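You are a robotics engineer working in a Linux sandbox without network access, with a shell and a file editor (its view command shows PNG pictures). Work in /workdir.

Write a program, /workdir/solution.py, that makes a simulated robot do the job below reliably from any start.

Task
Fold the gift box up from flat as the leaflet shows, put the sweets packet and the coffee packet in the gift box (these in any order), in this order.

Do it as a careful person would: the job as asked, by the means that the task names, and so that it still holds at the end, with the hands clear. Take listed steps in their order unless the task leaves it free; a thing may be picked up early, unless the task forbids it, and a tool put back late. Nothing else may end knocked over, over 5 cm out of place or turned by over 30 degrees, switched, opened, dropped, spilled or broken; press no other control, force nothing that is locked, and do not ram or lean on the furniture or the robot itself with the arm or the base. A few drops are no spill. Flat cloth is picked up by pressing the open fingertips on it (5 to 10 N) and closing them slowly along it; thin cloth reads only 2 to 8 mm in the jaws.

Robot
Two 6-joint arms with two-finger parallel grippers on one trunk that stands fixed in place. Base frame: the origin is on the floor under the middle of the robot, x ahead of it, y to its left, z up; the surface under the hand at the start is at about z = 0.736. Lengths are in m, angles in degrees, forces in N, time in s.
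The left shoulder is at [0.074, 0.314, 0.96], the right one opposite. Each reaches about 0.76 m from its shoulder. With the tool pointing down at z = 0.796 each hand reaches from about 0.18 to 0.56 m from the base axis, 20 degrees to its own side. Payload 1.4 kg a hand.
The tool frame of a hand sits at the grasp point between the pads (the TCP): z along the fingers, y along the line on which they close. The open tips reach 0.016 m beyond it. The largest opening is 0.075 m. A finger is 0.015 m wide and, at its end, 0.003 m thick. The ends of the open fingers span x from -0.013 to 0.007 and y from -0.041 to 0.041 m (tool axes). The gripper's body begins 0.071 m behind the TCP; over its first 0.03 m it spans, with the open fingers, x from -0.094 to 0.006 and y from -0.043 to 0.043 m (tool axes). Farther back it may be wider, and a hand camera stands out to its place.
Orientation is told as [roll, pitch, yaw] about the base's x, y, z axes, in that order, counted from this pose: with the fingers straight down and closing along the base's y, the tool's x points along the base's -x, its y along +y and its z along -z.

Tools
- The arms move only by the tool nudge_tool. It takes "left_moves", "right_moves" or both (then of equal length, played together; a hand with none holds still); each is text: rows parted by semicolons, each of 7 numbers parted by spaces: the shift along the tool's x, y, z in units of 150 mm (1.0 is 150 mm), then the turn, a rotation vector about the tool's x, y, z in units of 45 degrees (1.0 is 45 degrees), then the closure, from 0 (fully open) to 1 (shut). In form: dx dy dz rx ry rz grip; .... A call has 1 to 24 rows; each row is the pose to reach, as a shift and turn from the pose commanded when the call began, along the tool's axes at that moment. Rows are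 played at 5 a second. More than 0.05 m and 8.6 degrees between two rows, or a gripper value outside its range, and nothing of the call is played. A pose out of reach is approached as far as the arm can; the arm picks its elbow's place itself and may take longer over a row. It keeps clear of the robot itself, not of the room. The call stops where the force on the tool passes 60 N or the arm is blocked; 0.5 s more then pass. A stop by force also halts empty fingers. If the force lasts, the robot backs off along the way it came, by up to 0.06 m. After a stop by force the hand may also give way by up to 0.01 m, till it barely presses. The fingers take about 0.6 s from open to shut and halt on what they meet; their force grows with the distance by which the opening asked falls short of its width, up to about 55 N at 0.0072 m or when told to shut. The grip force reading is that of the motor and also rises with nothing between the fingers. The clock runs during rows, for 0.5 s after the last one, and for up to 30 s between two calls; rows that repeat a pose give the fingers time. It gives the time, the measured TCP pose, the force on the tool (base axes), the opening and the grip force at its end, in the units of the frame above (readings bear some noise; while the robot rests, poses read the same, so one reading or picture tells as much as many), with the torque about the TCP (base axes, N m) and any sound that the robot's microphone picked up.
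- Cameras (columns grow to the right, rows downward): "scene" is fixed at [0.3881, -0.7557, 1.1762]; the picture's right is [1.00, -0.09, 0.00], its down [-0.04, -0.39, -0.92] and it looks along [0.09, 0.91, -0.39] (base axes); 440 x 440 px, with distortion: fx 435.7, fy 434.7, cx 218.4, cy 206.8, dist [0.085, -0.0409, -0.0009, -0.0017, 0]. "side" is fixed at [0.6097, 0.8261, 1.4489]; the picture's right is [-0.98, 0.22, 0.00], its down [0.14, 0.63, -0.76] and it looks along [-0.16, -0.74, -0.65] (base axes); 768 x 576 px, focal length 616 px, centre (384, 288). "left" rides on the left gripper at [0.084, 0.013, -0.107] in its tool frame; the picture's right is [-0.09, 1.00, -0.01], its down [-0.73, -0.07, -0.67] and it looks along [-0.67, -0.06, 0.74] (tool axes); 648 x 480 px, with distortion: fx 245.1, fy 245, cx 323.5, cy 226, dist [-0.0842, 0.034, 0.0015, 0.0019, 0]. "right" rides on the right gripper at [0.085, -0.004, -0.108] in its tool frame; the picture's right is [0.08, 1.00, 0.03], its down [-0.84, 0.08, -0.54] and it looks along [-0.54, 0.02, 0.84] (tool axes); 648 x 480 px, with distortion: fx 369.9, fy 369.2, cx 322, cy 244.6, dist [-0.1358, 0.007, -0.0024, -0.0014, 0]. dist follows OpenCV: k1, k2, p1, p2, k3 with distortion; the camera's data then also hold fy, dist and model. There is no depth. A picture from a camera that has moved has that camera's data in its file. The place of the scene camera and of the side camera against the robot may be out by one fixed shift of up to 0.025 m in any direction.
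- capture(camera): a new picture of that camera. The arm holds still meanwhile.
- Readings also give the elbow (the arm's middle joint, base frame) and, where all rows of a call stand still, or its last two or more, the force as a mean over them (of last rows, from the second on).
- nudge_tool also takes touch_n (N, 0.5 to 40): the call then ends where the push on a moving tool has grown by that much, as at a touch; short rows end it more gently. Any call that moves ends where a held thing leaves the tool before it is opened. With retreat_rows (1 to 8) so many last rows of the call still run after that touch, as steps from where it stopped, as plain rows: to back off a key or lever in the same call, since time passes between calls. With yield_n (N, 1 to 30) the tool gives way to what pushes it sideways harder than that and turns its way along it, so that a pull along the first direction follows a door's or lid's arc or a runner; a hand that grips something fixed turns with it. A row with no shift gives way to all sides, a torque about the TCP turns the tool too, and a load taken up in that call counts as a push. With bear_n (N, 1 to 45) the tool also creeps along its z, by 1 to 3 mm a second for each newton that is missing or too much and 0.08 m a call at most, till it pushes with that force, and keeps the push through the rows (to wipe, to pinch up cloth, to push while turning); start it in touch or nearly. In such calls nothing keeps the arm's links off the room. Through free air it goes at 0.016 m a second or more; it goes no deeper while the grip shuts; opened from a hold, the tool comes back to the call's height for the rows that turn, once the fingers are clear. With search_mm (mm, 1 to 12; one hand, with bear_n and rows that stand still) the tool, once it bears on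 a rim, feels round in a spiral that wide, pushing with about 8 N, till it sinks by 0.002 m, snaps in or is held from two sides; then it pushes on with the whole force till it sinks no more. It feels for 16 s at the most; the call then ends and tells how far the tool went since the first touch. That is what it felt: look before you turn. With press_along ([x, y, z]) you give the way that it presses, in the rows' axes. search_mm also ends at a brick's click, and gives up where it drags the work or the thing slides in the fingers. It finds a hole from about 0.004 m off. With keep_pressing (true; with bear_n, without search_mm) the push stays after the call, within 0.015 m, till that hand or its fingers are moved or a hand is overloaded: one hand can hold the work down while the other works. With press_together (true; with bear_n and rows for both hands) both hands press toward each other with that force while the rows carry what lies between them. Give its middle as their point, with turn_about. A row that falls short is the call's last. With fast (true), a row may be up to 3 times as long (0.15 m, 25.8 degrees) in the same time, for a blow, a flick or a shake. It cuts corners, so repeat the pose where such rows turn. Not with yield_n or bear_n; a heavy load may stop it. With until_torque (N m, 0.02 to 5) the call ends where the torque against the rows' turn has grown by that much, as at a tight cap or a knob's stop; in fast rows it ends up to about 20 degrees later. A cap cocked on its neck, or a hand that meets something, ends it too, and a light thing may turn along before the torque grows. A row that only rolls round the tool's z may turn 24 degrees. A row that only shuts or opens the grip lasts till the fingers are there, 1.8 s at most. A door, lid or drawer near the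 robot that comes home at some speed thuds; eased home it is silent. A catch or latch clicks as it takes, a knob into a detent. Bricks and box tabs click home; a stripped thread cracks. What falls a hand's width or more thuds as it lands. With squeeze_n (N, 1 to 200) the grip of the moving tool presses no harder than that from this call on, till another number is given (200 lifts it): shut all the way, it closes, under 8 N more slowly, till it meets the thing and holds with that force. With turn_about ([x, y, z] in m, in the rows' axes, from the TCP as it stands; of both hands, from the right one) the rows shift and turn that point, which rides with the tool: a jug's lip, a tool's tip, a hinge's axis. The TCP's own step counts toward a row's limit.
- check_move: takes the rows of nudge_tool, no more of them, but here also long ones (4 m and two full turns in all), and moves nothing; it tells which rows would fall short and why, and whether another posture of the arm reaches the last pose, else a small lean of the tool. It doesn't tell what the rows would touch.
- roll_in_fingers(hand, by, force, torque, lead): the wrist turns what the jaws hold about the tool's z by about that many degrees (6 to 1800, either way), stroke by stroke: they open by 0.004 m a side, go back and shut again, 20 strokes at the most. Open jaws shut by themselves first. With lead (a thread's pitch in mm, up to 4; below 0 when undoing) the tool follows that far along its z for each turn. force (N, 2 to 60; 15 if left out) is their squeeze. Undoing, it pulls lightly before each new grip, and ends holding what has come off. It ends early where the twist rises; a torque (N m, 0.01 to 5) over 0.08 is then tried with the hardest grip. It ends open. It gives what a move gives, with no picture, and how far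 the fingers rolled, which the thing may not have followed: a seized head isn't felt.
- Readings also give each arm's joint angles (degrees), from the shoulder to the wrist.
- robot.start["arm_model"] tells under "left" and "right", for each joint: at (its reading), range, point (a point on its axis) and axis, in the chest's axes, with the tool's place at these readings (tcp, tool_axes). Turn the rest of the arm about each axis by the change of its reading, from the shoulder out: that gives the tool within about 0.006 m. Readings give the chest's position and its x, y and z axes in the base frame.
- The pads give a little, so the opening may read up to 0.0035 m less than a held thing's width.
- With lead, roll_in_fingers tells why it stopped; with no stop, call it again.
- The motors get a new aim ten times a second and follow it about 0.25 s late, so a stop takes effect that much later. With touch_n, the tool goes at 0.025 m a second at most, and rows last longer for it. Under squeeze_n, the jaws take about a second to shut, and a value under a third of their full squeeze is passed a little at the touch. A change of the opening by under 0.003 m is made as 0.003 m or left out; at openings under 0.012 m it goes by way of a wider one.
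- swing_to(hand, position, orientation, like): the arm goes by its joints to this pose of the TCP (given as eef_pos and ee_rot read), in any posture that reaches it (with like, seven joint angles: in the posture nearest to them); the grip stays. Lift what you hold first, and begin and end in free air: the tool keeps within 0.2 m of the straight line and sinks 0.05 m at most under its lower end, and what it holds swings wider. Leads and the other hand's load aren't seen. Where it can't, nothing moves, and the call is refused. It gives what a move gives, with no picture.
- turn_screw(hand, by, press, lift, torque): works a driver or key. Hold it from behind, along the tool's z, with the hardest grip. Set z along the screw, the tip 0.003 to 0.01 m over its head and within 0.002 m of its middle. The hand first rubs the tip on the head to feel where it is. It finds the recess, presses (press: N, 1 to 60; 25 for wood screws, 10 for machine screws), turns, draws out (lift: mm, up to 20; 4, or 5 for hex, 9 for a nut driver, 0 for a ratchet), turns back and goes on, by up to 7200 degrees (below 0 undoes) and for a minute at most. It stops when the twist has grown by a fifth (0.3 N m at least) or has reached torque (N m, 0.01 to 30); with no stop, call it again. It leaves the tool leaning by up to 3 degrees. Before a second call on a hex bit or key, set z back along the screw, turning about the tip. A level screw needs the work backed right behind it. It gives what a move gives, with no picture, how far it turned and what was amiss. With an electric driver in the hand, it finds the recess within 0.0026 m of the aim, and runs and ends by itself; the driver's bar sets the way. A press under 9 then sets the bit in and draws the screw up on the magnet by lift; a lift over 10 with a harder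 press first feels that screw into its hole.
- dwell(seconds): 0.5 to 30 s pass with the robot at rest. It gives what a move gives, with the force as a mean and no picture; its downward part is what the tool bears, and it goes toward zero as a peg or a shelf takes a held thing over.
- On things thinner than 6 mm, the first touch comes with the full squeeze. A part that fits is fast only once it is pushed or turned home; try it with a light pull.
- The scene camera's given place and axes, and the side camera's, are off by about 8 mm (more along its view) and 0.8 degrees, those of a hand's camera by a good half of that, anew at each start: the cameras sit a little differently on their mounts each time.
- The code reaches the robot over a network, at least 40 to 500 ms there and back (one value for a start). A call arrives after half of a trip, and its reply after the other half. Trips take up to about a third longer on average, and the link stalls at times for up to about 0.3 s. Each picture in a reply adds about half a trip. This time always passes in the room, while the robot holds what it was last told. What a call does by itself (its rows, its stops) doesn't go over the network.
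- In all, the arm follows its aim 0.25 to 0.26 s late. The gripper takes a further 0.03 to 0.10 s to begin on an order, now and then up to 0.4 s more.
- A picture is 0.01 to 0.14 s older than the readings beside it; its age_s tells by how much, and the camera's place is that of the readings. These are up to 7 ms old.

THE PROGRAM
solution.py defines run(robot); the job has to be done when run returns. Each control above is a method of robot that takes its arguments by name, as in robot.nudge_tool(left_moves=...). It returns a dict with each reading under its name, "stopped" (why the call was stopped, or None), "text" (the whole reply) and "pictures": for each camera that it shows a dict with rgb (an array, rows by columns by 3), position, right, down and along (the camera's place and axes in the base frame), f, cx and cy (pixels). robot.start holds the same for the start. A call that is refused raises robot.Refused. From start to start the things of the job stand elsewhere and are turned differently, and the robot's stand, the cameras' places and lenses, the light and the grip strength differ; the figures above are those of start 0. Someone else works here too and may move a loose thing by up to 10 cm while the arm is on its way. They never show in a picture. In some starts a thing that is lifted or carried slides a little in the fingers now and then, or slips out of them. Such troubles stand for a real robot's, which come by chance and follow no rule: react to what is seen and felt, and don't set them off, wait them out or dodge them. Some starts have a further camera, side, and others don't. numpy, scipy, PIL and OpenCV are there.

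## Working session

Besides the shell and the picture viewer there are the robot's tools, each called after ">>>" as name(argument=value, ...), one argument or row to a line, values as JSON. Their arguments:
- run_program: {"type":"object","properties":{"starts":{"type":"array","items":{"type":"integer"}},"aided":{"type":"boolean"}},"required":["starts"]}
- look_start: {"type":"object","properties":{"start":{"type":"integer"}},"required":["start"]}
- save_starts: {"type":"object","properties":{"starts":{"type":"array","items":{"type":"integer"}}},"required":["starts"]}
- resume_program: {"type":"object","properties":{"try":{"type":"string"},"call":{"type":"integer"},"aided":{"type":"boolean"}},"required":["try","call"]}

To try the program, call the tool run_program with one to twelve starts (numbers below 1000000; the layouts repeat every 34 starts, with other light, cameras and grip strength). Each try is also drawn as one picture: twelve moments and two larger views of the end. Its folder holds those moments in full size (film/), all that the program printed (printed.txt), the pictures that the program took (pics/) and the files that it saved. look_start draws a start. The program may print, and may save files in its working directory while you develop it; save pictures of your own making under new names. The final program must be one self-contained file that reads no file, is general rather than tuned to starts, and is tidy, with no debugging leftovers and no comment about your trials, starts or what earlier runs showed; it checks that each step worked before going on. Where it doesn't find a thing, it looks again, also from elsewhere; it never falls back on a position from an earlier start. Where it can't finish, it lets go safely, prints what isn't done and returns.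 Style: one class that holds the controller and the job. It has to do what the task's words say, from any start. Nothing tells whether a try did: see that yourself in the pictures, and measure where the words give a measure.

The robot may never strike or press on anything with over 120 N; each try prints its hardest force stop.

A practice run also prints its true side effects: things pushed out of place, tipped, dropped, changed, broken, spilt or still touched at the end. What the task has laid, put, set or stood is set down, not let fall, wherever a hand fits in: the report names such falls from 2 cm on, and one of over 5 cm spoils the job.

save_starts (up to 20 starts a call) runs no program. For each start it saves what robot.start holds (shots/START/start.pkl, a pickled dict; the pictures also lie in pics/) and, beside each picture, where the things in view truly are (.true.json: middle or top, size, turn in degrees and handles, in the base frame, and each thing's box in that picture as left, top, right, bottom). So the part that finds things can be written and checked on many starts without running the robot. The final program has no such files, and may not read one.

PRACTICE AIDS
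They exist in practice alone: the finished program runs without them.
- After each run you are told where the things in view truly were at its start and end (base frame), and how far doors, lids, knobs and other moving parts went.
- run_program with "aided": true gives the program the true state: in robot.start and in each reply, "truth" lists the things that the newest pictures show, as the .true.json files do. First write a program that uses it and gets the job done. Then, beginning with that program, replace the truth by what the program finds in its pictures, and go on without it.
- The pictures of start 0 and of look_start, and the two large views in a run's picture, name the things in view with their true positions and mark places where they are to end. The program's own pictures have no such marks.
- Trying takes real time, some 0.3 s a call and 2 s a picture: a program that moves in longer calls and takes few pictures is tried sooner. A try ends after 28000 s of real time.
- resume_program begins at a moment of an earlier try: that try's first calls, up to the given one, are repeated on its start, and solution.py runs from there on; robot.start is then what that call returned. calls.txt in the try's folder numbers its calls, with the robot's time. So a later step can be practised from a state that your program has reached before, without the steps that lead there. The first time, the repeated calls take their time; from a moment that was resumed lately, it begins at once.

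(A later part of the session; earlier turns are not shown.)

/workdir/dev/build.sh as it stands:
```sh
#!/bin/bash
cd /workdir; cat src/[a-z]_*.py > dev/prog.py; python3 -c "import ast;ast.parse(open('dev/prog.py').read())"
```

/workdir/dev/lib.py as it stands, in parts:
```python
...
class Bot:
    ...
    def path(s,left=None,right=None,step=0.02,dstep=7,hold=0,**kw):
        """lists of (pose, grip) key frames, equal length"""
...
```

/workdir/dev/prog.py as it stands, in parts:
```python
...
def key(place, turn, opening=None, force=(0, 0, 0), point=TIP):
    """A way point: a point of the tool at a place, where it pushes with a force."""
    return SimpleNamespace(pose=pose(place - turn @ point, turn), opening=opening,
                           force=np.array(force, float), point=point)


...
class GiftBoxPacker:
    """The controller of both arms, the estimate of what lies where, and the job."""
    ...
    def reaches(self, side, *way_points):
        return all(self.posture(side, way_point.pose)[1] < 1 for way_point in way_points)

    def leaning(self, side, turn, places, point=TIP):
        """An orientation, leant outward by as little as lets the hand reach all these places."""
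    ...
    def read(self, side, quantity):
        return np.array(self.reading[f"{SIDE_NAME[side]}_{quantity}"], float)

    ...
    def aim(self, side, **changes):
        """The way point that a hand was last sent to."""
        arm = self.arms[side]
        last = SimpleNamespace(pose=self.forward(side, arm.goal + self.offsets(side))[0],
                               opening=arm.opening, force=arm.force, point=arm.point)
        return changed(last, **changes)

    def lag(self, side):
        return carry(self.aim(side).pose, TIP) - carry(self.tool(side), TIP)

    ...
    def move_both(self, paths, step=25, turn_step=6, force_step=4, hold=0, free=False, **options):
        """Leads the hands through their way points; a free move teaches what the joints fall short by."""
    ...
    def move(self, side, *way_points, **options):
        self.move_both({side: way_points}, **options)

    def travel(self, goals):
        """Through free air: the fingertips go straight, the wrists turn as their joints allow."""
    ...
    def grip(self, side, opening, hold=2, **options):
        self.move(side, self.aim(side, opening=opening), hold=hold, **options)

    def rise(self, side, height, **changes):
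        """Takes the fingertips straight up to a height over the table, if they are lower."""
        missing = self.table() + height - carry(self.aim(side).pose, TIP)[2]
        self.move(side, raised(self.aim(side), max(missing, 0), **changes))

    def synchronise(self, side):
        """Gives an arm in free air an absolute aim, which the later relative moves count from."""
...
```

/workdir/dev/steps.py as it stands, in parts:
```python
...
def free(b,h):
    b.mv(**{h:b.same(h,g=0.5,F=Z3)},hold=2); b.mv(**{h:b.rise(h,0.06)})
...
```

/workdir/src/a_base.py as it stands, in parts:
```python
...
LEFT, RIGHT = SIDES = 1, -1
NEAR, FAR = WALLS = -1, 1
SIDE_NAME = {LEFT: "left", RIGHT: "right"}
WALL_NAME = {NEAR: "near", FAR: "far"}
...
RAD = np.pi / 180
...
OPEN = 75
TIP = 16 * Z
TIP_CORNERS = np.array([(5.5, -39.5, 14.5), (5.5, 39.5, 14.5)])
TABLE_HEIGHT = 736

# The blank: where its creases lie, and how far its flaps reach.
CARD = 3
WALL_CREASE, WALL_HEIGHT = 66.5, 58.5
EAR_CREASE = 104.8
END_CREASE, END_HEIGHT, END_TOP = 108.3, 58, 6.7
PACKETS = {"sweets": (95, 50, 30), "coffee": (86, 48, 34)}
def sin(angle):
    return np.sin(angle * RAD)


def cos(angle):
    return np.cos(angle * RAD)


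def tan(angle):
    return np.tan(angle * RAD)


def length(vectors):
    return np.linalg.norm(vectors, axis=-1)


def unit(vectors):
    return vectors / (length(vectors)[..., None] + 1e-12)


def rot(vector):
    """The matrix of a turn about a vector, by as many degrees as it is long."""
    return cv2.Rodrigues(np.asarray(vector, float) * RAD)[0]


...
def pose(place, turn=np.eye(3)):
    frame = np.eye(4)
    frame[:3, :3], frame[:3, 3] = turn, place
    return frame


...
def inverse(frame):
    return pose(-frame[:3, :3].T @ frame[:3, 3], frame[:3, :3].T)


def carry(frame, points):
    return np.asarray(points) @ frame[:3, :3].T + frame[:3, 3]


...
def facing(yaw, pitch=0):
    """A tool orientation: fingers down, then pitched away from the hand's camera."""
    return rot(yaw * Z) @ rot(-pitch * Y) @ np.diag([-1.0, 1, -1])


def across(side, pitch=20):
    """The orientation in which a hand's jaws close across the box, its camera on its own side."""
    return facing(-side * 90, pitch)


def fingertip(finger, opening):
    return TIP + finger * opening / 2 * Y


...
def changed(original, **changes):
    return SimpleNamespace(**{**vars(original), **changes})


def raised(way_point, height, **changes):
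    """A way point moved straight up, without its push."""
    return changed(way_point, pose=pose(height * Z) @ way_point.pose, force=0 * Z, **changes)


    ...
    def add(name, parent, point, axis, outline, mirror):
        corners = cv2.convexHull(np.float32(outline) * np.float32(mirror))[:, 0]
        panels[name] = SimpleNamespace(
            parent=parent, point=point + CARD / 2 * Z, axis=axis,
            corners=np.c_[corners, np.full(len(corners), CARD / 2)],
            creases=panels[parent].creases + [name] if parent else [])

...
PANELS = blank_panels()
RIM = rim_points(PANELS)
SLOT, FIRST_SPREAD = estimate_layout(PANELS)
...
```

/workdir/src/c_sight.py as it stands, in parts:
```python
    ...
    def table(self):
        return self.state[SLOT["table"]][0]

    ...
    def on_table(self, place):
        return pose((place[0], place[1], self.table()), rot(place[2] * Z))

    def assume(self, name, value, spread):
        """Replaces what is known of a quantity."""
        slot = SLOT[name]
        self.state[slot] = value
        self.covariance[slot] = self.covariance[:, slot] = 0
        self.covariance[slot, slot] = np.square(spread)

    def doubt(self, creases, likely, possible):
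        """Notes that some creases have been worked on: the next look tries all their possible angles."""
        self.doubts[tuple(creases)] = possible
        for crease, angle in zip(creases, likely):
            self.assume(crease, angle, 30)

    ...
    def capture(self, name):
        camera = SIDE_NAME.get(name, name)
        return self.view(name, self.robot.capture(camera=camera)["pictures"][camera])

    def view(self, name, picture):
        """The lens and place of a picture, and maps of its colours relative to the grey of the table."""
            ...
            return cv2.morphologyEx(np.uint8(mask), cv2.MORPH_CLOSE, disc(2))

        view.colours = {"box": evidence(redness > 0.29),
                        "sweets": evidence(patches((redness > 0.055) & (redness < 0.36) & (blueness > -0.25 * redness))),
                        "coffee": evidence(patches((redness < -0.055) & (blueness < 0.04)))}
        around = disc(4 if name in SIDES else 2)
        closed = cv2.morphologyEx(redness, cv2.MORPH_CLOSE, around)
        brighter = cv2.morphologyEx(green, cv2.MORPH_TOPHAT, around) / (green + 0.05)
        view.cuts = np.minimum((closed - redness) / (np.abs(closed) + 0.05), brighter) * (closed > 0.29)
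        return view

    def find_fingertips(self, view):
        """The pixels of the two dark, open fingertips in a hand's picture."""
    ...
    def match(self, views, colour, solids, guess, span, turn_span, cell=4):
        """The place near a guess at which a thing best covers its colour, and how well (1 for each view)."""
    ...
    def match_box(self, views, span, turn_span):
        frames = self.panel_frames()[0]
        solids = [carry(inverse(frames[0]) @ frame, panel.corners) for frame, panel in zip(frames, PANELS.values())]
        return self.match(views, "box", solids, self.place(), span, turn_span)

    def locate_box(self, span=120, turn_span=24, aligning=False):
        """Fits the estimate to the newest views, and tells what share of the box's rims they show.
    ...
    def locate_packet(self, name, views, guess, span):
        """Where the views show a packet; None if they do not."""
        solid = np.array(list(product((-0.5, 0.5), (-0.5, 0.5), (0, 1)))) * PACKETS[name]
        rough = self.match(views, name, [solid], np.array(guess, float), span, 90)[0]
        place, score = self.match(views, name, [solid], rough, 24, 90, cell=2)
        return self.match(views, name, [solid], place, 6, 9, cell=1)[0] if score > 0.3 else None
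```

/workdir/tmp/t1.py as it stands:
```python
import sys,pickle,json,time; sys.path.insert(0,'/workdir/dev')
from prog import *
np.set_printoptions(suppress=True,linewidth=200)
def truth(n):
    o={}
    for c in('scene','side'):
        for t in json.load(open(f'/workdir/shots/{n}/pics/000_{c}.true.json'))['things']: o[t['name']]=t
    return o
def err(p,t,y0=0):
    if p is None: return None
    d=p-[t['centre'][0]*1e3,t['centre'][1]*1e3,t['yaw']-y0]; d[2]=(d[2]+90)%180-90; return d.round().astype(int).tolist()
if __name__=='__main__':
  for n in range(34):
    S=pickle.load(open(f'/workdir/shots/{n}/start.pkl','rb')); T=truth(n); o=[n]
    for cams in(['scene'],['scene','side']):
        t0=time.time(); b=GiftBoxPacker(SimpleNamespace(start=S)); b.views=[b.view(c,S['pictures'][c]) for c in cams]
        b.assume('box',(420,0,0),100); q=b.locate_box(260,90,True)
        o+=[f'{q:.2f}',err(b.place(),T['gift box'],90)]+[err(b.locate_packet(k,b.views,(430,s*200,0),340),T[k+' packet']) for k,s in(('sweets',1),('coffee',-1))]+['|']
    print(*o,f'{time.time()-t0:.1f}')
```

```bash
cd /workdir && cat > tmp/t2.py <<'EOF'
from t1 import *
S=pickle.load(open(f'/workdir/shots/0/start.pkl','rb')); b=GiftBoxPacker(SimpleNamespace(start=S))
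for n in range(34):
    T=truth(n); g=T['gift box']; o=[n,(np.array(g['centre'][:2])*1e3).astype(int).tolist(),int((g['yaw'])%180-90)]
    for k,s in(('sweets',1),('coffee',-1)):
        t=T[k+' packet']; c=np.array(t['centre'])*1e3; rad=np.degrees(np.arctan2(c[1]-s*300,c[0]-60)); y=(t['yaw']-rad+90)%180-90+rad
        ok=[p for p in(0,10,20,30,38) if b.reaches(s,key(c-3*Z,facing(y,p)),key(c+70*Z,facing(y,p)))]
        o+=['|',c[:2].astype(int).tolist(),int(y-rad),int(np.hypot(c[1]-s*300,c[0]-60)),ok if len(ok)<5 else '']
    print(*o)
EOF
cd tmp && python3 t2.py | sed 's/, /,/g'
```

```text
0 [516,120] 18 | [522,420] -28 477  | [474,-263] 6 415 
1 [428,153] 16 | [223,390] -6 186 [0,10] | [407,-134] -36 384 
2 [471,-83] 18 | [425,223] -57 373  | [516,-419] -34 471 
3 [464,124] 40 | [427,441] -52 393  | [510,-266] 29 451 
4 [407,-94] 3 | [253,223] -73 207  | [424,-394] 42 375 
5 [516,-186] 14 | [505,144] -40 471  | [339,-445] 29 314 
6 [445,60] 29 | [553,420] -79 507  | [625,-343] -38 566 [30,38]
7 [497,-104] 24 | [420,241] 17 364  | [451,-468] -60 425 
8 [424,-102] -8 | [518,249] -22 460  | [533,-456] -57 498 
9 [440,-61] 43 | [230,280] 21 171 [0,10] | [448,-308] -67 388 
10 [431,-25] 58 | [373,372] 49 321  | [383,-257] 27 325 
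11 [369,-134] -26 | [308,240] 72 255  | [340,-505] -21 347 
12 [429,-135] -25 | [390,258] -73 332  | [400,-447] 16 370 
13 [413,50] 50 | [377,351] -7 321  | [428,-286] 17 368 
14 [437,45] -16 | [256,360] 19 204 [0,10,20] | [495,-343] -23 437 
15 [338,-63] 21 | [514,316] 69 454  | [379,-345] 13 322 
16 [425,-129] 18 | [455,266] -22 396  | [431,-465] 63 406 
17 [496,61] 35 | [575,279] -86 515  | [529,-420] 55 484 
18 [383,-232] -17 | [373,129] 9 356  | [458,-465] 55 430 
19 [496,-136] -33 | [616,179] 55 569 [30,38] | [678,-342] 72 619 []
20 [456,-147] -22 | [537,130] 2 506 [10,20,30,38] | [274,-425] 63 247 
21 [479,35] 50 | [489,367] -78 434  | [596,-278] -79 536 [38]
22 [367,-139] 4 | [348,305] -14 288  | [245,-373] 3 198 [0,10,20]
23 [428,76] -43 | [345,299] -34 285  | [441,-369] 0 387 
24 [415,-119] 89 | [520,222] -60 466  | [377,-386] 0 328 
25 [410,-206] -13 | [509,112] 87 486  | [292,-464] -15 284 
26 [365,-8] -16 | [428,265] -8 369  | [432,-356] -24 376 
27 [452,-63] 30 | [336,217] 41 288  | [491,-456] 81 458 
28 [306,99] 8 | [424,450] 5 393  | [630,-187] 73 581 []
29 [439,-29] 17 | [351,266] 17 292  | [348,-410] -22 308 
30 [488,-143] -54 | [359,59] 48 384  | [347,-496] 30 347 
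31 [435,-210] 63 | [596,130] -65 562 [38] | [409,-510] 30 407 
32 [446,-21] -40 | [374,245] -49 318  | [405,-425] -27 366 
33 [329,83] 8 | [345,382] 56 296  | [550,-303] 66 490 
```

```bash
cd /workdir && python3 - <<'EOF'
s=open('src/a_base.py').read()
s=s.replace("TABLE_HEIGHT = 736\n","IN_VIEW = np.array([-25, 0, 200])\nTABLE_HEIGHT = 736\n")
open('src/a_base.py','w').write(s)
EOF
cat > src/d_setup.py <<'EOF'
    # ---------------------------------------------------------------- looking

    def free_sides(self):
        return [side for side in SIDES if not self.holder or self.holder[0] != side]

    def lookout(self, side, x, y, turn):
        """The way point from which a hand's camera sees a spot of the table."""
        spot = np.array([x, y, self.table()])
        return key(spot, self.leaning(side, turn, [spot], IN_VIEW), OPEN, point=IN_VIEW)

    def withdraw(self, goals):
        for side in goals:
            if carry(self.aim(side).pose, TIP)[2] < self.table() + 70:
                self.rise(side, 90)
        self.travel(goals)

    def take_views(self, turn=across, ahead=0, apart=55):
        """Brings the free hands' cameras to bear on the box and takes pictures with all cameras."""
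        x, y = np.clip(self.place()[:2], (340, -120), (470, 120))
        self.withdraw({side: self.lookout(side, x + ahead, y + side * apart, turn(side)) for side in self.free_sides()})
        self.views = [self.capture(name) for name in self.fixed_cameras + self.free_sides()]

    def look(self, **viewpoint):
        """Brings the estimate of the box up to date; failing that, searches widely from elsewhere."""
        self.take_views(**viewpoint)
        if self.locate_box() > 0.55:
            return
        for ahead in (-40, 40):
            self.take_views(lambda side: facing(0, 10), ahead, 150)
            for crease in list(PANELS)[1:]:
                if self.angle(*crease) > 3:
                    self.doubt([crease], [self.angle(*crease)], range(0, 120, 4))
            if self.locate_box(240, 88) > 0.45:
                return
        raise RuntimeError("the box is not to be seen")

    def calibrate(self):
        """Finds the blank, and learns from it how the cameras and the joint readings are off."""
        for side in SIDES:
            self.synchronise(side)
        self.assume("box", (420, 0, 0), (100, 100, 30))
        self.views = [self.view(name, self.robot.start["pictures"][name]) for name in self.fixed_cameras]
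        for ahead, apart in ((0, 130), (-60, 200), (60, 200)):
            self.state[SLOT["box"]] = self.match_box(self.views, 260, 90)[0]
            state, covariance = self.state.copy(), self.covariance.copy()
            self.take_views(lambda side: facing(0, 10), ahead, apart)
            if self.locate_box(aligning=True) > 0.55:
                break
            self.state, self.covariance = state, covariance
        else:
            raise RuntimeError("the flat box is not to be seen")
        self.look(turn=lambda side: facing(-side * 50, 25), apart=90)
        self.look()

    def find_packet(self, name):
        """Finds a packet in the newest views, or else by looking over the table."""
        for x, y in ((None, None), (430, 290), (300, 250), (520, 200)):
            if x:
                self.withdraw({side: self.lookout(side, x, side * y, facing(0, 10)) for side in SIDES})
                self.views = [self.capture(camera) for camera in (*self.fixed_cameras, *SIDES)]
            places = [self.locate_packet(name, self.views, (440, side * 290, 0), 310) for side in SIDES]
            place, score = max(places, key=lambda found: found[1])
            if score > 0.3 * len(self.views):
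                self.packets[name] = place
                return
        raise RuntimeError(f"the {name} packet is not to be seen")

    def feel_table_edge(self):
        """Feels from what distance on there is table in front of the robot."""
        corners = carry(self.on_table(self.place()), np.vstack([panel.corners for panel in PANELS.values()]))
        resting = np.vstack([corners, *self.packets.values()])
        self.table_edge = np.min(resting[:, 0] + 0.18 * np.abs(resting[:, 1]))
        for x in range(250, int(self.table_edge) - 35, 25):
            probe = key(np.array([x, 0, self.table()]), across(RIGHT), 0)
            if any(length(place[:2] - (x, 0)) < 95 for place in self.packets.values()):
                continue
            self.travel({RIGHT: raised(probe, 45)})
            self.move(RIGHT, raised(probe, 12), free=True)
            self.move(RIGHT, raised(probe, -16), step=6, hold=1)
            touched = self.lag(RIGHT)[2] > 7
            self.rise(RIGHT, 45)
            if touched:
                self.table_edge = x
                break

    # ---------------------------------------------------------------- making room

    def slide(self, tracks, press):
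        """Presses shut fingertips on something and draws it along each hand's track."""
        paths = {}
        for side, track in tracks.items():
            turn = self.leaning(side, across(side, 15), track[[0, -1]])
            pulls = 0.4 * unit(np.gradient(track, axis=0))
            paths[side] = [key(place, turn, 0, press * (pull - Z)) for place, pull in zip(track, pulls)]
        self.withdraw({side: raised(path[0], 75) for side, path in paths.items()})
        self.move_both({side: [raised(path[0], 12)] for side, path in paths.items()}, free=True)
        self.move_both({side: [changed(path[0], force=-press * Z), *path] for side, path in paths.items()},
                       step=10, force_step=3, hold=1)
        self.move_both({side: [raised(path[-1], 0), raised(path[-1], 75)] for side, path in paths.items()})

    def station(self, y=0):
        """The place at which the box is worked on: within easy reach, its floor on the table."""
        return np.array([np.clip(self.table_edge + 70, 390, 450), y, 0])

    def wall_station(self):
        """The farther out the box has to stay, the nearer to the right hand it lies for its walls."""
        return self.station(-2.5 * (self.station()[0] - 390))

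    def next_stroke(self, place):
        """Where one stroke takes the blank; while much turning is left, it is kept near the robot."""
        strokes = 1 + int(abs(place[2]) / 35)
        goal = place + (self.wall_station() - place) / strokes
        if strokes > 1:
            goal[0] = min(place[0], max(340, self.table_edge + 100))
        return goal

    def is_at(self, station, distance=15, turn=6):
        return length((self.place() - station)[:2]) < distance and abs(self.place()[2]) < turn

    def stroke(self):
        """Draws and turns the box toward its station with a fingertip of each hand."""
        places = np.linspace(self.place(), self.next_stroke(self.place()), 7)
        spoke = rot(-places[3, 2] * Z) @ Y * 90
        self.slide({side: np.array([carry(self.on_table(place), side * spoke + CARD * Z) for place in places])
                    for side in SIDES}, 8)
        self.state[SLOT["box"]] = places[-1]
        self.look()

    def in_the_way(self, name, place, margin=0):
        """Whether a packet lies where the hands work or where the blank will sweep."""
        outline = carry(self.on_table(place), np.array(list(product((-0.5, 0, 0.5), repeat=3))) * PACKETS[name])
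        way = [self.place()]
        for _ in range(3):
            way += list(np.linspace(way[-1], self.next_stroke(way[-1]), 5)[1:])
        swept = np.vstack([carry(self.on_table(passed), RIM.place[::3]) for passed in way])
        return np.abs(outline[:, 1]).min() < 315 + margin or length(outline[:, None] - swept).min() < 12 + margin

    def put_aside(self, name):
        side = self.pick_up(name)
        x = max(390, self.table_edge + 130)
        spots = [np.array([x, side * y, 0]) for y in range(368, 470, 15)]
        spot = next((spot for spot in spots if not self.in_the_way(name, spot, 15)), spots[-1])
        start = self.packets[name]
        corner = np.array([x, start[1], start[2]] if start[0] > x else [start[0], spot[1], start[2]])
        self.bring(name, side, [(corner, 10), (spot, 10)])
        self.set_down(name, side, spot, 0)

    # ---------------------------------------------------------------- the packets

    def grasp(self, side, place):
        """A way point with the jaws astride a packet, if the hand reaches one; turns the place to match."""
        bearing = np.arctan2(*(place - self.arms[side].points[0])[1::-1]) / RAD
        place[2] = (place[2] - bearing + 90) % 180 - 90 + bearing
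        for pitch in (20, 10, 0, 30):
            way_point = key(np.r_[place[:2], self.table() + 9], facing(place[2], pitch), OPEN)
            if self.reaches(side, way_point, raised(way_point, 80)):
                return way_point
        return None

    def pull_nearer(self, name, side):
        top = np.r_[self.packets[name][:2], self.table() + PACKETS[name][2]]
        way = (self.arms[side].points[0] - top) * (1, 1, 0)
        self.slide({side: np.linspace(top, top + unit(way) * (length(way) - 460), 4)}, 5)
        self.views = []
        self.find_packet(name)

    def look_under_hand(self, name, side):
        """Finds a packet anew with the camera of the hand over it; tells how far it was from its place."""
        self.state[SLOT["play", side]] = 0
        before = self.packets[name]
        self.packets[name], score = self.locate_packet(name, [self.capture(side)], before, 40)
        if score < 0.55:
            self.views = []
            self.find_packet(name)
            return np.inf
        return length((self.packets[name] - before)[:2])

    def pick_up(self, name):
        """Takes hold of a packet, and tells with which hand."""
        for _ in range(6):
            side = LEFT if self.packets[name][1] > 0 else RIGHT
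            grasp = self.grasp(side, self.packets[name])
            self.withdraw({-side: self.lookout(-side, 390, -side * 200, across(-side))})
            if not grasp:
                self.pull_nearer(name, side)
                continue
            self.withdraw({side: self.lookout(side, 400, self.packets[name][1], facing(0, 10))})
            self.travel({side: raised(grasp, 65)})
            if self.look_under_hand(name, side) < 15 and self.grasp(side, self.packets[name]):
                break
        else:
            raise RuntimeError(f"the {name} packet cannot be reached")
        grasp = self.grasp(side, self.packets[name])
        self.travel({side: raised(grasp, 55)})
        self.move(side, raised(grasp, 36), free=True)
        self.move(side, raised(grasp, 10), step=8, hold=1)
        if self.lag(side)[2] > 6:
            raise RuntimeError(f"a finger came down on the {name} packet")
        self.move(side, grasp, step=8)
        self.grip(side, 0, hold=5, squeeze_n=12)
        if self.width(side) < 20:
            raise RuntimeError(f"the {name} packet is not in the jaws")
        self.carried = inverse(self.on_table(self.packets[name])) @ grasp.pose
        return side

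    def bring(self, name, side, stops, **options):
        """Carries the held packet through places, each at its height over the table."""
        self.move(side, *(self.aim(side, pose=pose(height * Z) @ self.on_table(place) @ self.carried)
                          for place, height in stops), **options)
        self.packets[name] = np.array(stops[-1][0], float)
        if self.width(side) < 20:
            raise RuntimeError(f"the {name} packet has slipped out")

    def set_down(self, name, side, place, height):
        self.bring(name, side, [(place, height - 4)], step=5, hold=1)
        self.grip(side, min(OPEN, self.width(side) + 16), hold=3)
        self.rise(side, 75)
        self.grip(side, OPEN, hold=1)
        self.look_under_hand(name, side)

    def in_box(self, name):
        x, y, _ = carry(inverse(self.on_table(self.place())), self.packets[name])
        return abs(x) < WALL_CREASE - 20 and abs(y) < END_CREASE - 25

    def pack(self, name):
        """Lays a packet across the box, in the half that is free."""
        side = half = self.pick_up(name)
        box = self.on_table(self.place())
        for other in PACKETS:
            if other != name and self.in_box(other):
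                half = -np.sign(carry(inverse(box), self.packets[other])[1])
        beside, inside = (np.r_[carry(box, y * Y)[:2], self.place()[2]] for y in (side * 190, half * 45))
        self.bring(name, side, [(np.r_[beside[0], self.packets[name][1:]], 10), (beside, 10), (beside, 78)])
        self.bring(name, side, [(inside, 78)], free=True)
        self.bring(name, side, [(inside, 12)], step=12)
        self.set_down(name, side, inside, CARD)

EOF
cat > src/e_fold.py <<'EOF'
    # ---------------------------------------------------------------- the long walls

    def at(self, place, turn, opening=None, force=(0, 0, 0), point=TIP):
        """A way point given in the box frame."""
        box = self.on_table(self.place())
        return key(carry(box, place), box[:3, :3] @ turn, opening, box[:3, :3] @ force, point)

    def break_crease(self, wall):
        """Lifts a flat wall a little: one finger pins the floor, the other grips the edge and rolls up."""
        edge = WALL_CREASE + WALL_HEIGHT * cos(self.angle("wall", wall))
        upright, y = across(RIGHT, 0), -45
        landing = rot(wall * 2.5 * Y) @ upright
        over = self.at((wall * (edge + 6), y, 10), landing, OPEN, point=fingertip(-wall, OPEN))
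        self.travel({RIGHT: raised(over, 50)})
        self.doubt([("wall", wall)], [15], range(0, 60, 2))
        self.move(RIGHT, over, step=10, free=True)
        self.move(RIGHT, self.at((wall * (edge + 6 - OPEN / 2), y, CARD / 2), landing, force=-28 * Z),
                  step=6, force_step=6)
        self.grip(RIGHT, 45, hold=5, squeeze_n=12)
        self.note("sq", RIGHT)
        width = self.width(RIGHT)
        if width < 60:
            raise RuntimeError("the finger has missed the wall's edge")
        rolls = [self.at((wall * (edge + 1 - width), y, CARD), rot(-wall * angle * Y) @ upright,
                         force=-22 * Z, point=fingertip(wall, width)) for angle in np.linspace(0, 28, 10)]
        self.move(RIGHT, *rolls, hold=15)
        self.note("roll", RIGHT)
        self.move(RIGHT, rolls[3], turn_step=5)
        self.grip(RIGHT, OPEN)

    @staticmethod
    def wall_span(angle, depth):
        """The opening at which the jaws just hold a wall; below 82 degrees it lies slantwise in them."""
        slant = np.maximum(0, 82 - angle)
        return CARD / cos(slant) + depth * tan(slant)

    def astride(self, side, wall, angle, depth=26, slack=(0, 0), lowest=None, press=0):
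        """A way point with the jaws round a wall's edge: shut, or with slack outside and inside it."""
        lean = rot(wall * (90 - max(angle, 82)) * Y)
        turn = lean @ across(side)
        width = min(OPEN, self.wall_span(angle, depth) + sum(slack))
        edge = (wall * WALL_CREASE, side * 60, CARD / 2) + rot(wall * (90 - angle) * Y) @ (wall * CARD / 2, 0, WALL_HEIGHT)
        place = edge + lean @ (wall * (slack[0] - width / 2), 0, -depth)
        if lowest is not None:
            place += lean[:, 2] * (lowest - place[2] + np.abs(turn[2, :2]) @ (6, width / 2 + 3.3)) / lean[2, 2]
        return self.at(place, turn, width if any(slack) else 0, -press * Z)

    def wedge_up(self, wall):
        """Shuts the jaws on a slanting wall, which sets it upright, and creases it beyond that."""
        angle = self.angle("wall", wall)
        depth = min(30, WALL_HEIGHT * sin(angle) - 2)
        around = self.astride(RIGHT, wall, angle, depth, (7, 17), lowest=1)
        self.travel({RIGHT: raised(around, 70)})
        self.doubt([("wall", wall)], [60], range(0, 110, 3))
        self.move(RIGHT, raised(around, 9), step=12, free=True)
        self.move(RIGHT, around, self.astride(RIGHT, wall, angle, depth, (-4, 28), lowest=1), step=5, hold=2)
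        self.note("down", RIGHT)
        self.state[SLOT["box"]] -= 3 * wall * rot(self.place()[2] * Z) @ X
        self.move(RIGHT, self.astride(RIGHT, wall, angle, depth, lowest=1), hold=4, squeeze_n=30)
        self.note("sq", RIGHT)
        angles = np.arange(angle, 82, 0.25)
        rows = np.cumsum(np.maximum(-np.gradient(self.wall_span(angles, depth)) / 2, 0.25 / 4))
        self.move(RIGHT, *(self.astride(RIGHT, wall, passed, depth)
                           for passed in np.interp(np.arange(1, rows[-1] + 1), rows, angles)), hold=2)
        self.note("up", RIGHT)
        if not 1 < self.width(RIGHT) < 12:
            raise RuntimeError("the wall has slipped out of the jaws")
        self.move(RIGHT, *(self.astride(RIGHT, wall, passed, depth, press=5) for passed in np.linspace(82, 114, 7)),
                  hold=14, squeeze_n=60)
        self.note("114", RIGHT)
        self.move(RIGHT, *(self.astride(RIGHT, wall, passed, depth) for passed in np.linspace(110, 82, 6)))
        self.grip(RIGHT, 40)

    def raise_wall(self, wall):
        if not self.is_at(self.wall_station(), 25, 10):
            return self.stroke()
        if self.angle("wall", wall) < 10:
            self.break_crease(wall)
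        else:
            self.wedge_up(wall)
        return self.look()

    def hold(self, side, wall, y=0):
        """Has one hand hold the box down at its station by a wall, which it keeps upright."""
        if self.holder != (side, wall):
            self.release()
            angle = self.angle("wall", wall)
            around = self.astride(side, wall, angle, slack=(14, 18))
            self.travel({side: raised(around, 55)})
            self.doubt([("wall", wall)], [88], range(30, 120, 3))
            self.move(side, around, free=True)
            self.move(side, self.astride(side, wall, angle), hold=4, squeeze_n=50)
            self.move(side, *(self.astride(side, wall, passed) for passed in np.linspace(angle, 88, 8)))
            self.note("pinched", side)
            if not 1 < self.width(side) < 8:
                raise RuntimeError("the jaws have missed the wall")
            self.holder = side, wall
        elif self.is_at(self.station(y)):
            return
        self.state[SLOT["box"]] = self.station(y)
        self.move(side, self.astride(side, wall, 88), step=15)
        self.move(side, self.astride(side, wall, 88, press=8), hold=1)
        self.look()

    def release(self):
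        if self.holder:
            (side, wall), self.holder = self.holder, None
            self.doubt([("wall", wall)], [80], range(30, 120, 3))
            self.move(side, self.aim(side, opening=38, force=0 * Z), hold=2)
            self.look()

    def push_wall_over(self, wall):
        """Folds a wall far inward, so that it springs back no farther than upright."""
        self.hold(RIGHT, -wall)

        def behind(angle, push=0, clear=0):
            x, z = (WALL_HEIGHT * cos(angle) + 7, 40) if angle < 90 else \
                (42 * cos(angle) + 5 * sin(angle), 42 * sin(angle) - CARD / 2 * cos(angle))
            force = push * np.clip((angle - 70) / 50, 0, 1) * np.array([-wall * sin(angle), 0, cos(angle)])
            return self.at((wall * (WALL_CREASE + x + clear), 50, CARD / 2 + z), across(LEFT), 0, force)

        start = self.angle("wall", wall)
        self.travel({LEFT: raised(behind(start, clear=12), 50)})
        self.doubt([("wall", wall)], [82], range(30, 120, 3))
        self.move(LEFT, behind(start, clear=12), free=True)
        self.move(LEFT, *(behind(angle, 4) for angle in np.linspace(start, 162, 14)), hold=20)
        self.note("over", LEFT)
        self.move(LEFT, *(behind(angle, 1) for angle in np.linspace(148, 80, 6)), behind(80, clear=8))
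        self.look()

    # ---------------------------------------------------------------- the ears and the ends

    def fold_ear(self, wall, side):
        """Pushes an ear far round, so that it springs back to stand across the box's end."""
        self.hold(-side, wall)
        lean = rot(wall * (90 - max(75, self.angle("wall", wall))) * Y)

        def behind(angle):
            offset = lean @ rot(side * wall * angle * Z) @ (wall * (5 + 8 * abs(sin(angle))), side * 40, 38)
            return self.at((wall * WALL_CREASE, side * EAR_CREASE, CARD / 2) + offset, across(side, 22), 0)

        start = self.angle("ear", wall, side) - 25
        self.travel({side: raised(behind(start), 50)})
        self.doubt([("ear", wall, side)], [88], range(-12, 130, 3))
        self.move(side, behind(start), free=True)
        self.move(side, *(behind(angle) for angle in np.linspace(start, 155, 18)), hold=18)
        self.note("ear", side)
        self.move(side, *(behind(angle) for angle in range(145, 55, -15)))
        self.look()

    def at_end(self, side, out, height, lean, opening=0, force=(0, 0), finger=1):
        """A way point for the outer (1) or inner (-1) fingertip, the hand leaning out over the end."""
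        return self.at((20, side * out, height), rot(-side * lean * X) @ facing(0), opening,
                       (0, side * force[0], force[1]), fingertip(side * finger, opening))

    def doubt_end(self, side, likely):
        shapes = (0, 0), (20, 25), (50, 60), (80, 100)
        self.doubt([(part, side) for part in ("outer", "top", "inner")], likely,
                   [(outer, *shape) for outer in range(0, 91, 5) for shape in shapes])

    def raise_end(self, side):
        """Tips the box to get a finger under its end flap, and pushes the outer wall upright."""
        held = self.aim(-side)
        self.travel({side: self.at_end(side, 280, 90, 55)})
        self.move_both({-side: [raised(held, 35)], side: [self.at_end(side, 255, 12, 55)]}, free=True)
        self.note("lift", side)
        self.move(side, self.at_end(side, 215, 6, 55), step=12)
        self.move_both({-side: [changed(held, force=-12 * Z)], side: [self.at_end(side, 205, 28, 55)]}, step=8)
        self.note("set", side)
        self.move(side, self.at_end(side, 175, 42, 55), self.at_end(side, 140, 38, 55),
                  self.at_end(side, END_CREASE, 42, 55, force=(-3, 0)), step=8, hold=15)
        self.note("upright", side)

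    def roll_end_over(self, side):
        """Rolls the inner wall over with one finger while the other backs the outer wall.

        Pinched flat, the tabs stand beyond their slots; the jaws open slowly to let them drop in.
        """
        def rolling(bend):
            out = END_CREASE - END_TOP * sin(bend / 2) - 38 * sin(bend) + CARD * cos(bend)
            height = CARD / 2 + END_HEIGHT + END_TOP * cos(bend / 2) + 38 * cos(bend) + CARD * sin(bend)
            lean = np.interp(bend, (0, 90, 130), (45, 25, 0))
            return self.at_end(side, out, height, lean, (117 - out) / cos(lean),
                               (-2.5 * cos(bend), -2.5 * sin(bend)), finger=-1)

        self.move(side, self.at_end(side, 118, 60, 50), self.at_end(side, 120, 95, 45), step=10)
        self.move(side, *(rolling(bend) for bend in np.linspace(0, 135, 36)), hold=4, squeeze_n=200)
        self.note("rolled", side)
        self.move(side, self.at_end(side, 115, 24, 0, 40), self.at_end(side, 114, 12, 0, 35, (0, -3)), step=4, hold=2)
        self.note("deep", side)
        pinch = self.at_end(side, 106, 14, 0)
        self.move(side, pinch, hold=15, squeeze_n=30)
        self.note("pinch", side)
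        self.move(side, *(changed(pinch, opening=opening) for opening in np.linspace(5, 16, 22)))
        self.grip(side, 28)
        self.note("open", side)

    def press_end_home(self, side):
        """Presses on the rolled end's top until both its tabs have clicked."""
        top = self.at((0, side * (END_CREASE - 4), END_HEIGHT + 4), across(side, 0), 50)
        self.travel({side: raised(top, 25)})
        self.move(side, raised(top, 8), free=True)
        for force in (5, 10, 16, 24):
            self.move(side, changed(top, force=-force * Z), hold=2)
            self.note(f"press{force}", side)
            if self.clicks >= 2 * len(self.locked) + 2:
                break

    def fold_end(self, side):
        self.hold(-side, FAR, -side * 50)
        if self.angle("outer", side) < 80 or self.angle("top", side) + self.angle("inner", side) < 160:
            self.doubt_end(side, (90, 80, 100))
            self.raise_end(side)
            self.roll_end_over(side)
        else:
            self.press_end_home(side)
        if self.clicks >= 2 * len(self.locked) + 2:
            self.locked.add(side)
        self.look()

EOF
cat > src/f_job.py <<'EOF'
    # ---------------------------------------------------------------- the job

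    def let_go(self):
        """Opens both hands and takes them up, whatever they were doing."""
        if self.holder:
            self.doubt([("wall", self.holder[1])], [80], range(30, 120, 3))
        self.holder = None
        for side in SIDES:
            for _ in range(3):
                try:
                    self.move(side, self.aim(side, force=0 * Z, opening=min(OPEN, self.width(side) + 20)), hold=3)
                    self.rise(side, 100)
                    self.synchronise(side)
                    break
                except RuntimeError as trouble:
                    print(f"While letting go: {trouble}")

    def achieve(self, goal, done, action, tries=4):
        """Repeats an action until its goal is seen to be reached."""
        for _ in range(tries):
            if done():
                return
            try:
                action()
            except RuntimeError as trouble:
                print(f"Setback with {goal}: {trouble}")
                self.let_go()
                self.look()
                for name in PACKETS:
                    self.find_packet(name)
        if not done():
            raise RuntimeError(f"{goal} did not succeed")

    def prepare(self):
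        self.calibrate()
        for name in PACKETS:
            self.find_packet(name)
        self.feel_table_edge()

    def make_room(self):
        for name in PACKETS:
            self.achieve(f"putting the {name} aside", lambda: not self.in_the_way(name, self.packets[name]),
                         lambda: self.put_aside(name))
        self.look()
        self.achieve("laying the blank straight", lambda: self.is_at(self.wall_station()), self.stroke, 9)

    def raise_walls(self):
        for wall in WALLS:
            self.achieve(f"raising the {WALL_NAME[wall]} wall", lambda: self.angle("wall", wall) > 42,
                         lambda: self.raise_wall(wall), 10)
        self.achieve("creasing the near wall", lambda: self.angle("wall", NEAR) > 76, lambda: self.push_wall_over(NEAR))

    def fold_ears(self):
        for wall, side in ((FAR, LEFT), (NEAR, LEFT), (NEAR, RIGHT), (FAR, RIGHT)):
            self.achieve(f"folding the {WALL_NAME[wall]} {SIDE_NAME[side]} ear",
                         lambda: self.angle("ear", wall, side) > 72, lambda: self.fold_ear(wall, side))

    def fold_ends(self):
        for side in (RIGHT, LEFT):
            self.achieve(f"locking the {SIDE_NAME[side]} end", lambda: side in self.locked,
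                         lambda: self.fold_end(side), 6)
        self.release()

    def pack_packets(self):
        for name in PACKETS:
            self.achieve(f"packing the {name}", lambda: self.in_box(name), lambda: self.pack(name))
        self.look()

    def work(self):
        steps = [self.prepare, self.make_room, self.raise_walls, self.fold_ears, self.fold_ends, self.pack_packets]
        try:
            while steps:
                steps[0]()
                steps.pop(0)
            print("The box is folded and both packets are in it.")
        except RuntimeError as trouble:
            self.let_go()
            print(f"Stopped: {trouble}. Not done: " + ", ".join(step.__name__.replace("_", " ") for step in steps))


def run(robot):
    GiftBoxPacker(robot).work()
EOF
python3 - <<'EOF'
s=open('/workdir/src/c_sight.py').read()
s=s.replace('''"""Where the views show a packet; None if they do not."""''','''"""Where the views show a packet best, and how well."""''')
s=s.replace('''        place, score = self.match(views, name, [solid], rough, 24, 90, cell=2)
        return self.match(views, name, [solid], place, 6, 9, cell=1)[0] if score > 0.3 else None
''','''        closer = self.match(views, name, [solid], rough, 24, 90, cell=2)[0]
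        return self.match(views, name, [solid], closer, 6, 9, cell=1)
''')
s=s.replace('''        view.cuts = np.minimum((closed - redness) / (np.abs(closed) + 0.05), brighter) * (closed > 0.29)
''','''        view.cuts = np.minimum((closed - redness) / (np.abs(closed) + 0.05), brighter) * (closed > 0.29)
        if name in SIDES and self.table_edge is None:
            view.tips = self.find_fingertips(view)
''')
open('/workdir/src/c_sight.py','w').write(s)
s=open('/workdir/src/d_setup.py').read()
s=s.replace('''        for x, y in ((None, None), (430, 290), (300, 250), (520, 200)):
            if x:
''','''        for x, y in [(None, None)] * bool(self.views) + [(430, 290), (300, 250), (520, 200)]:
            if x:
''')
open('/workdir/src/d_setup.py','w').write(s)
EOF
```

```text
(no output)
```

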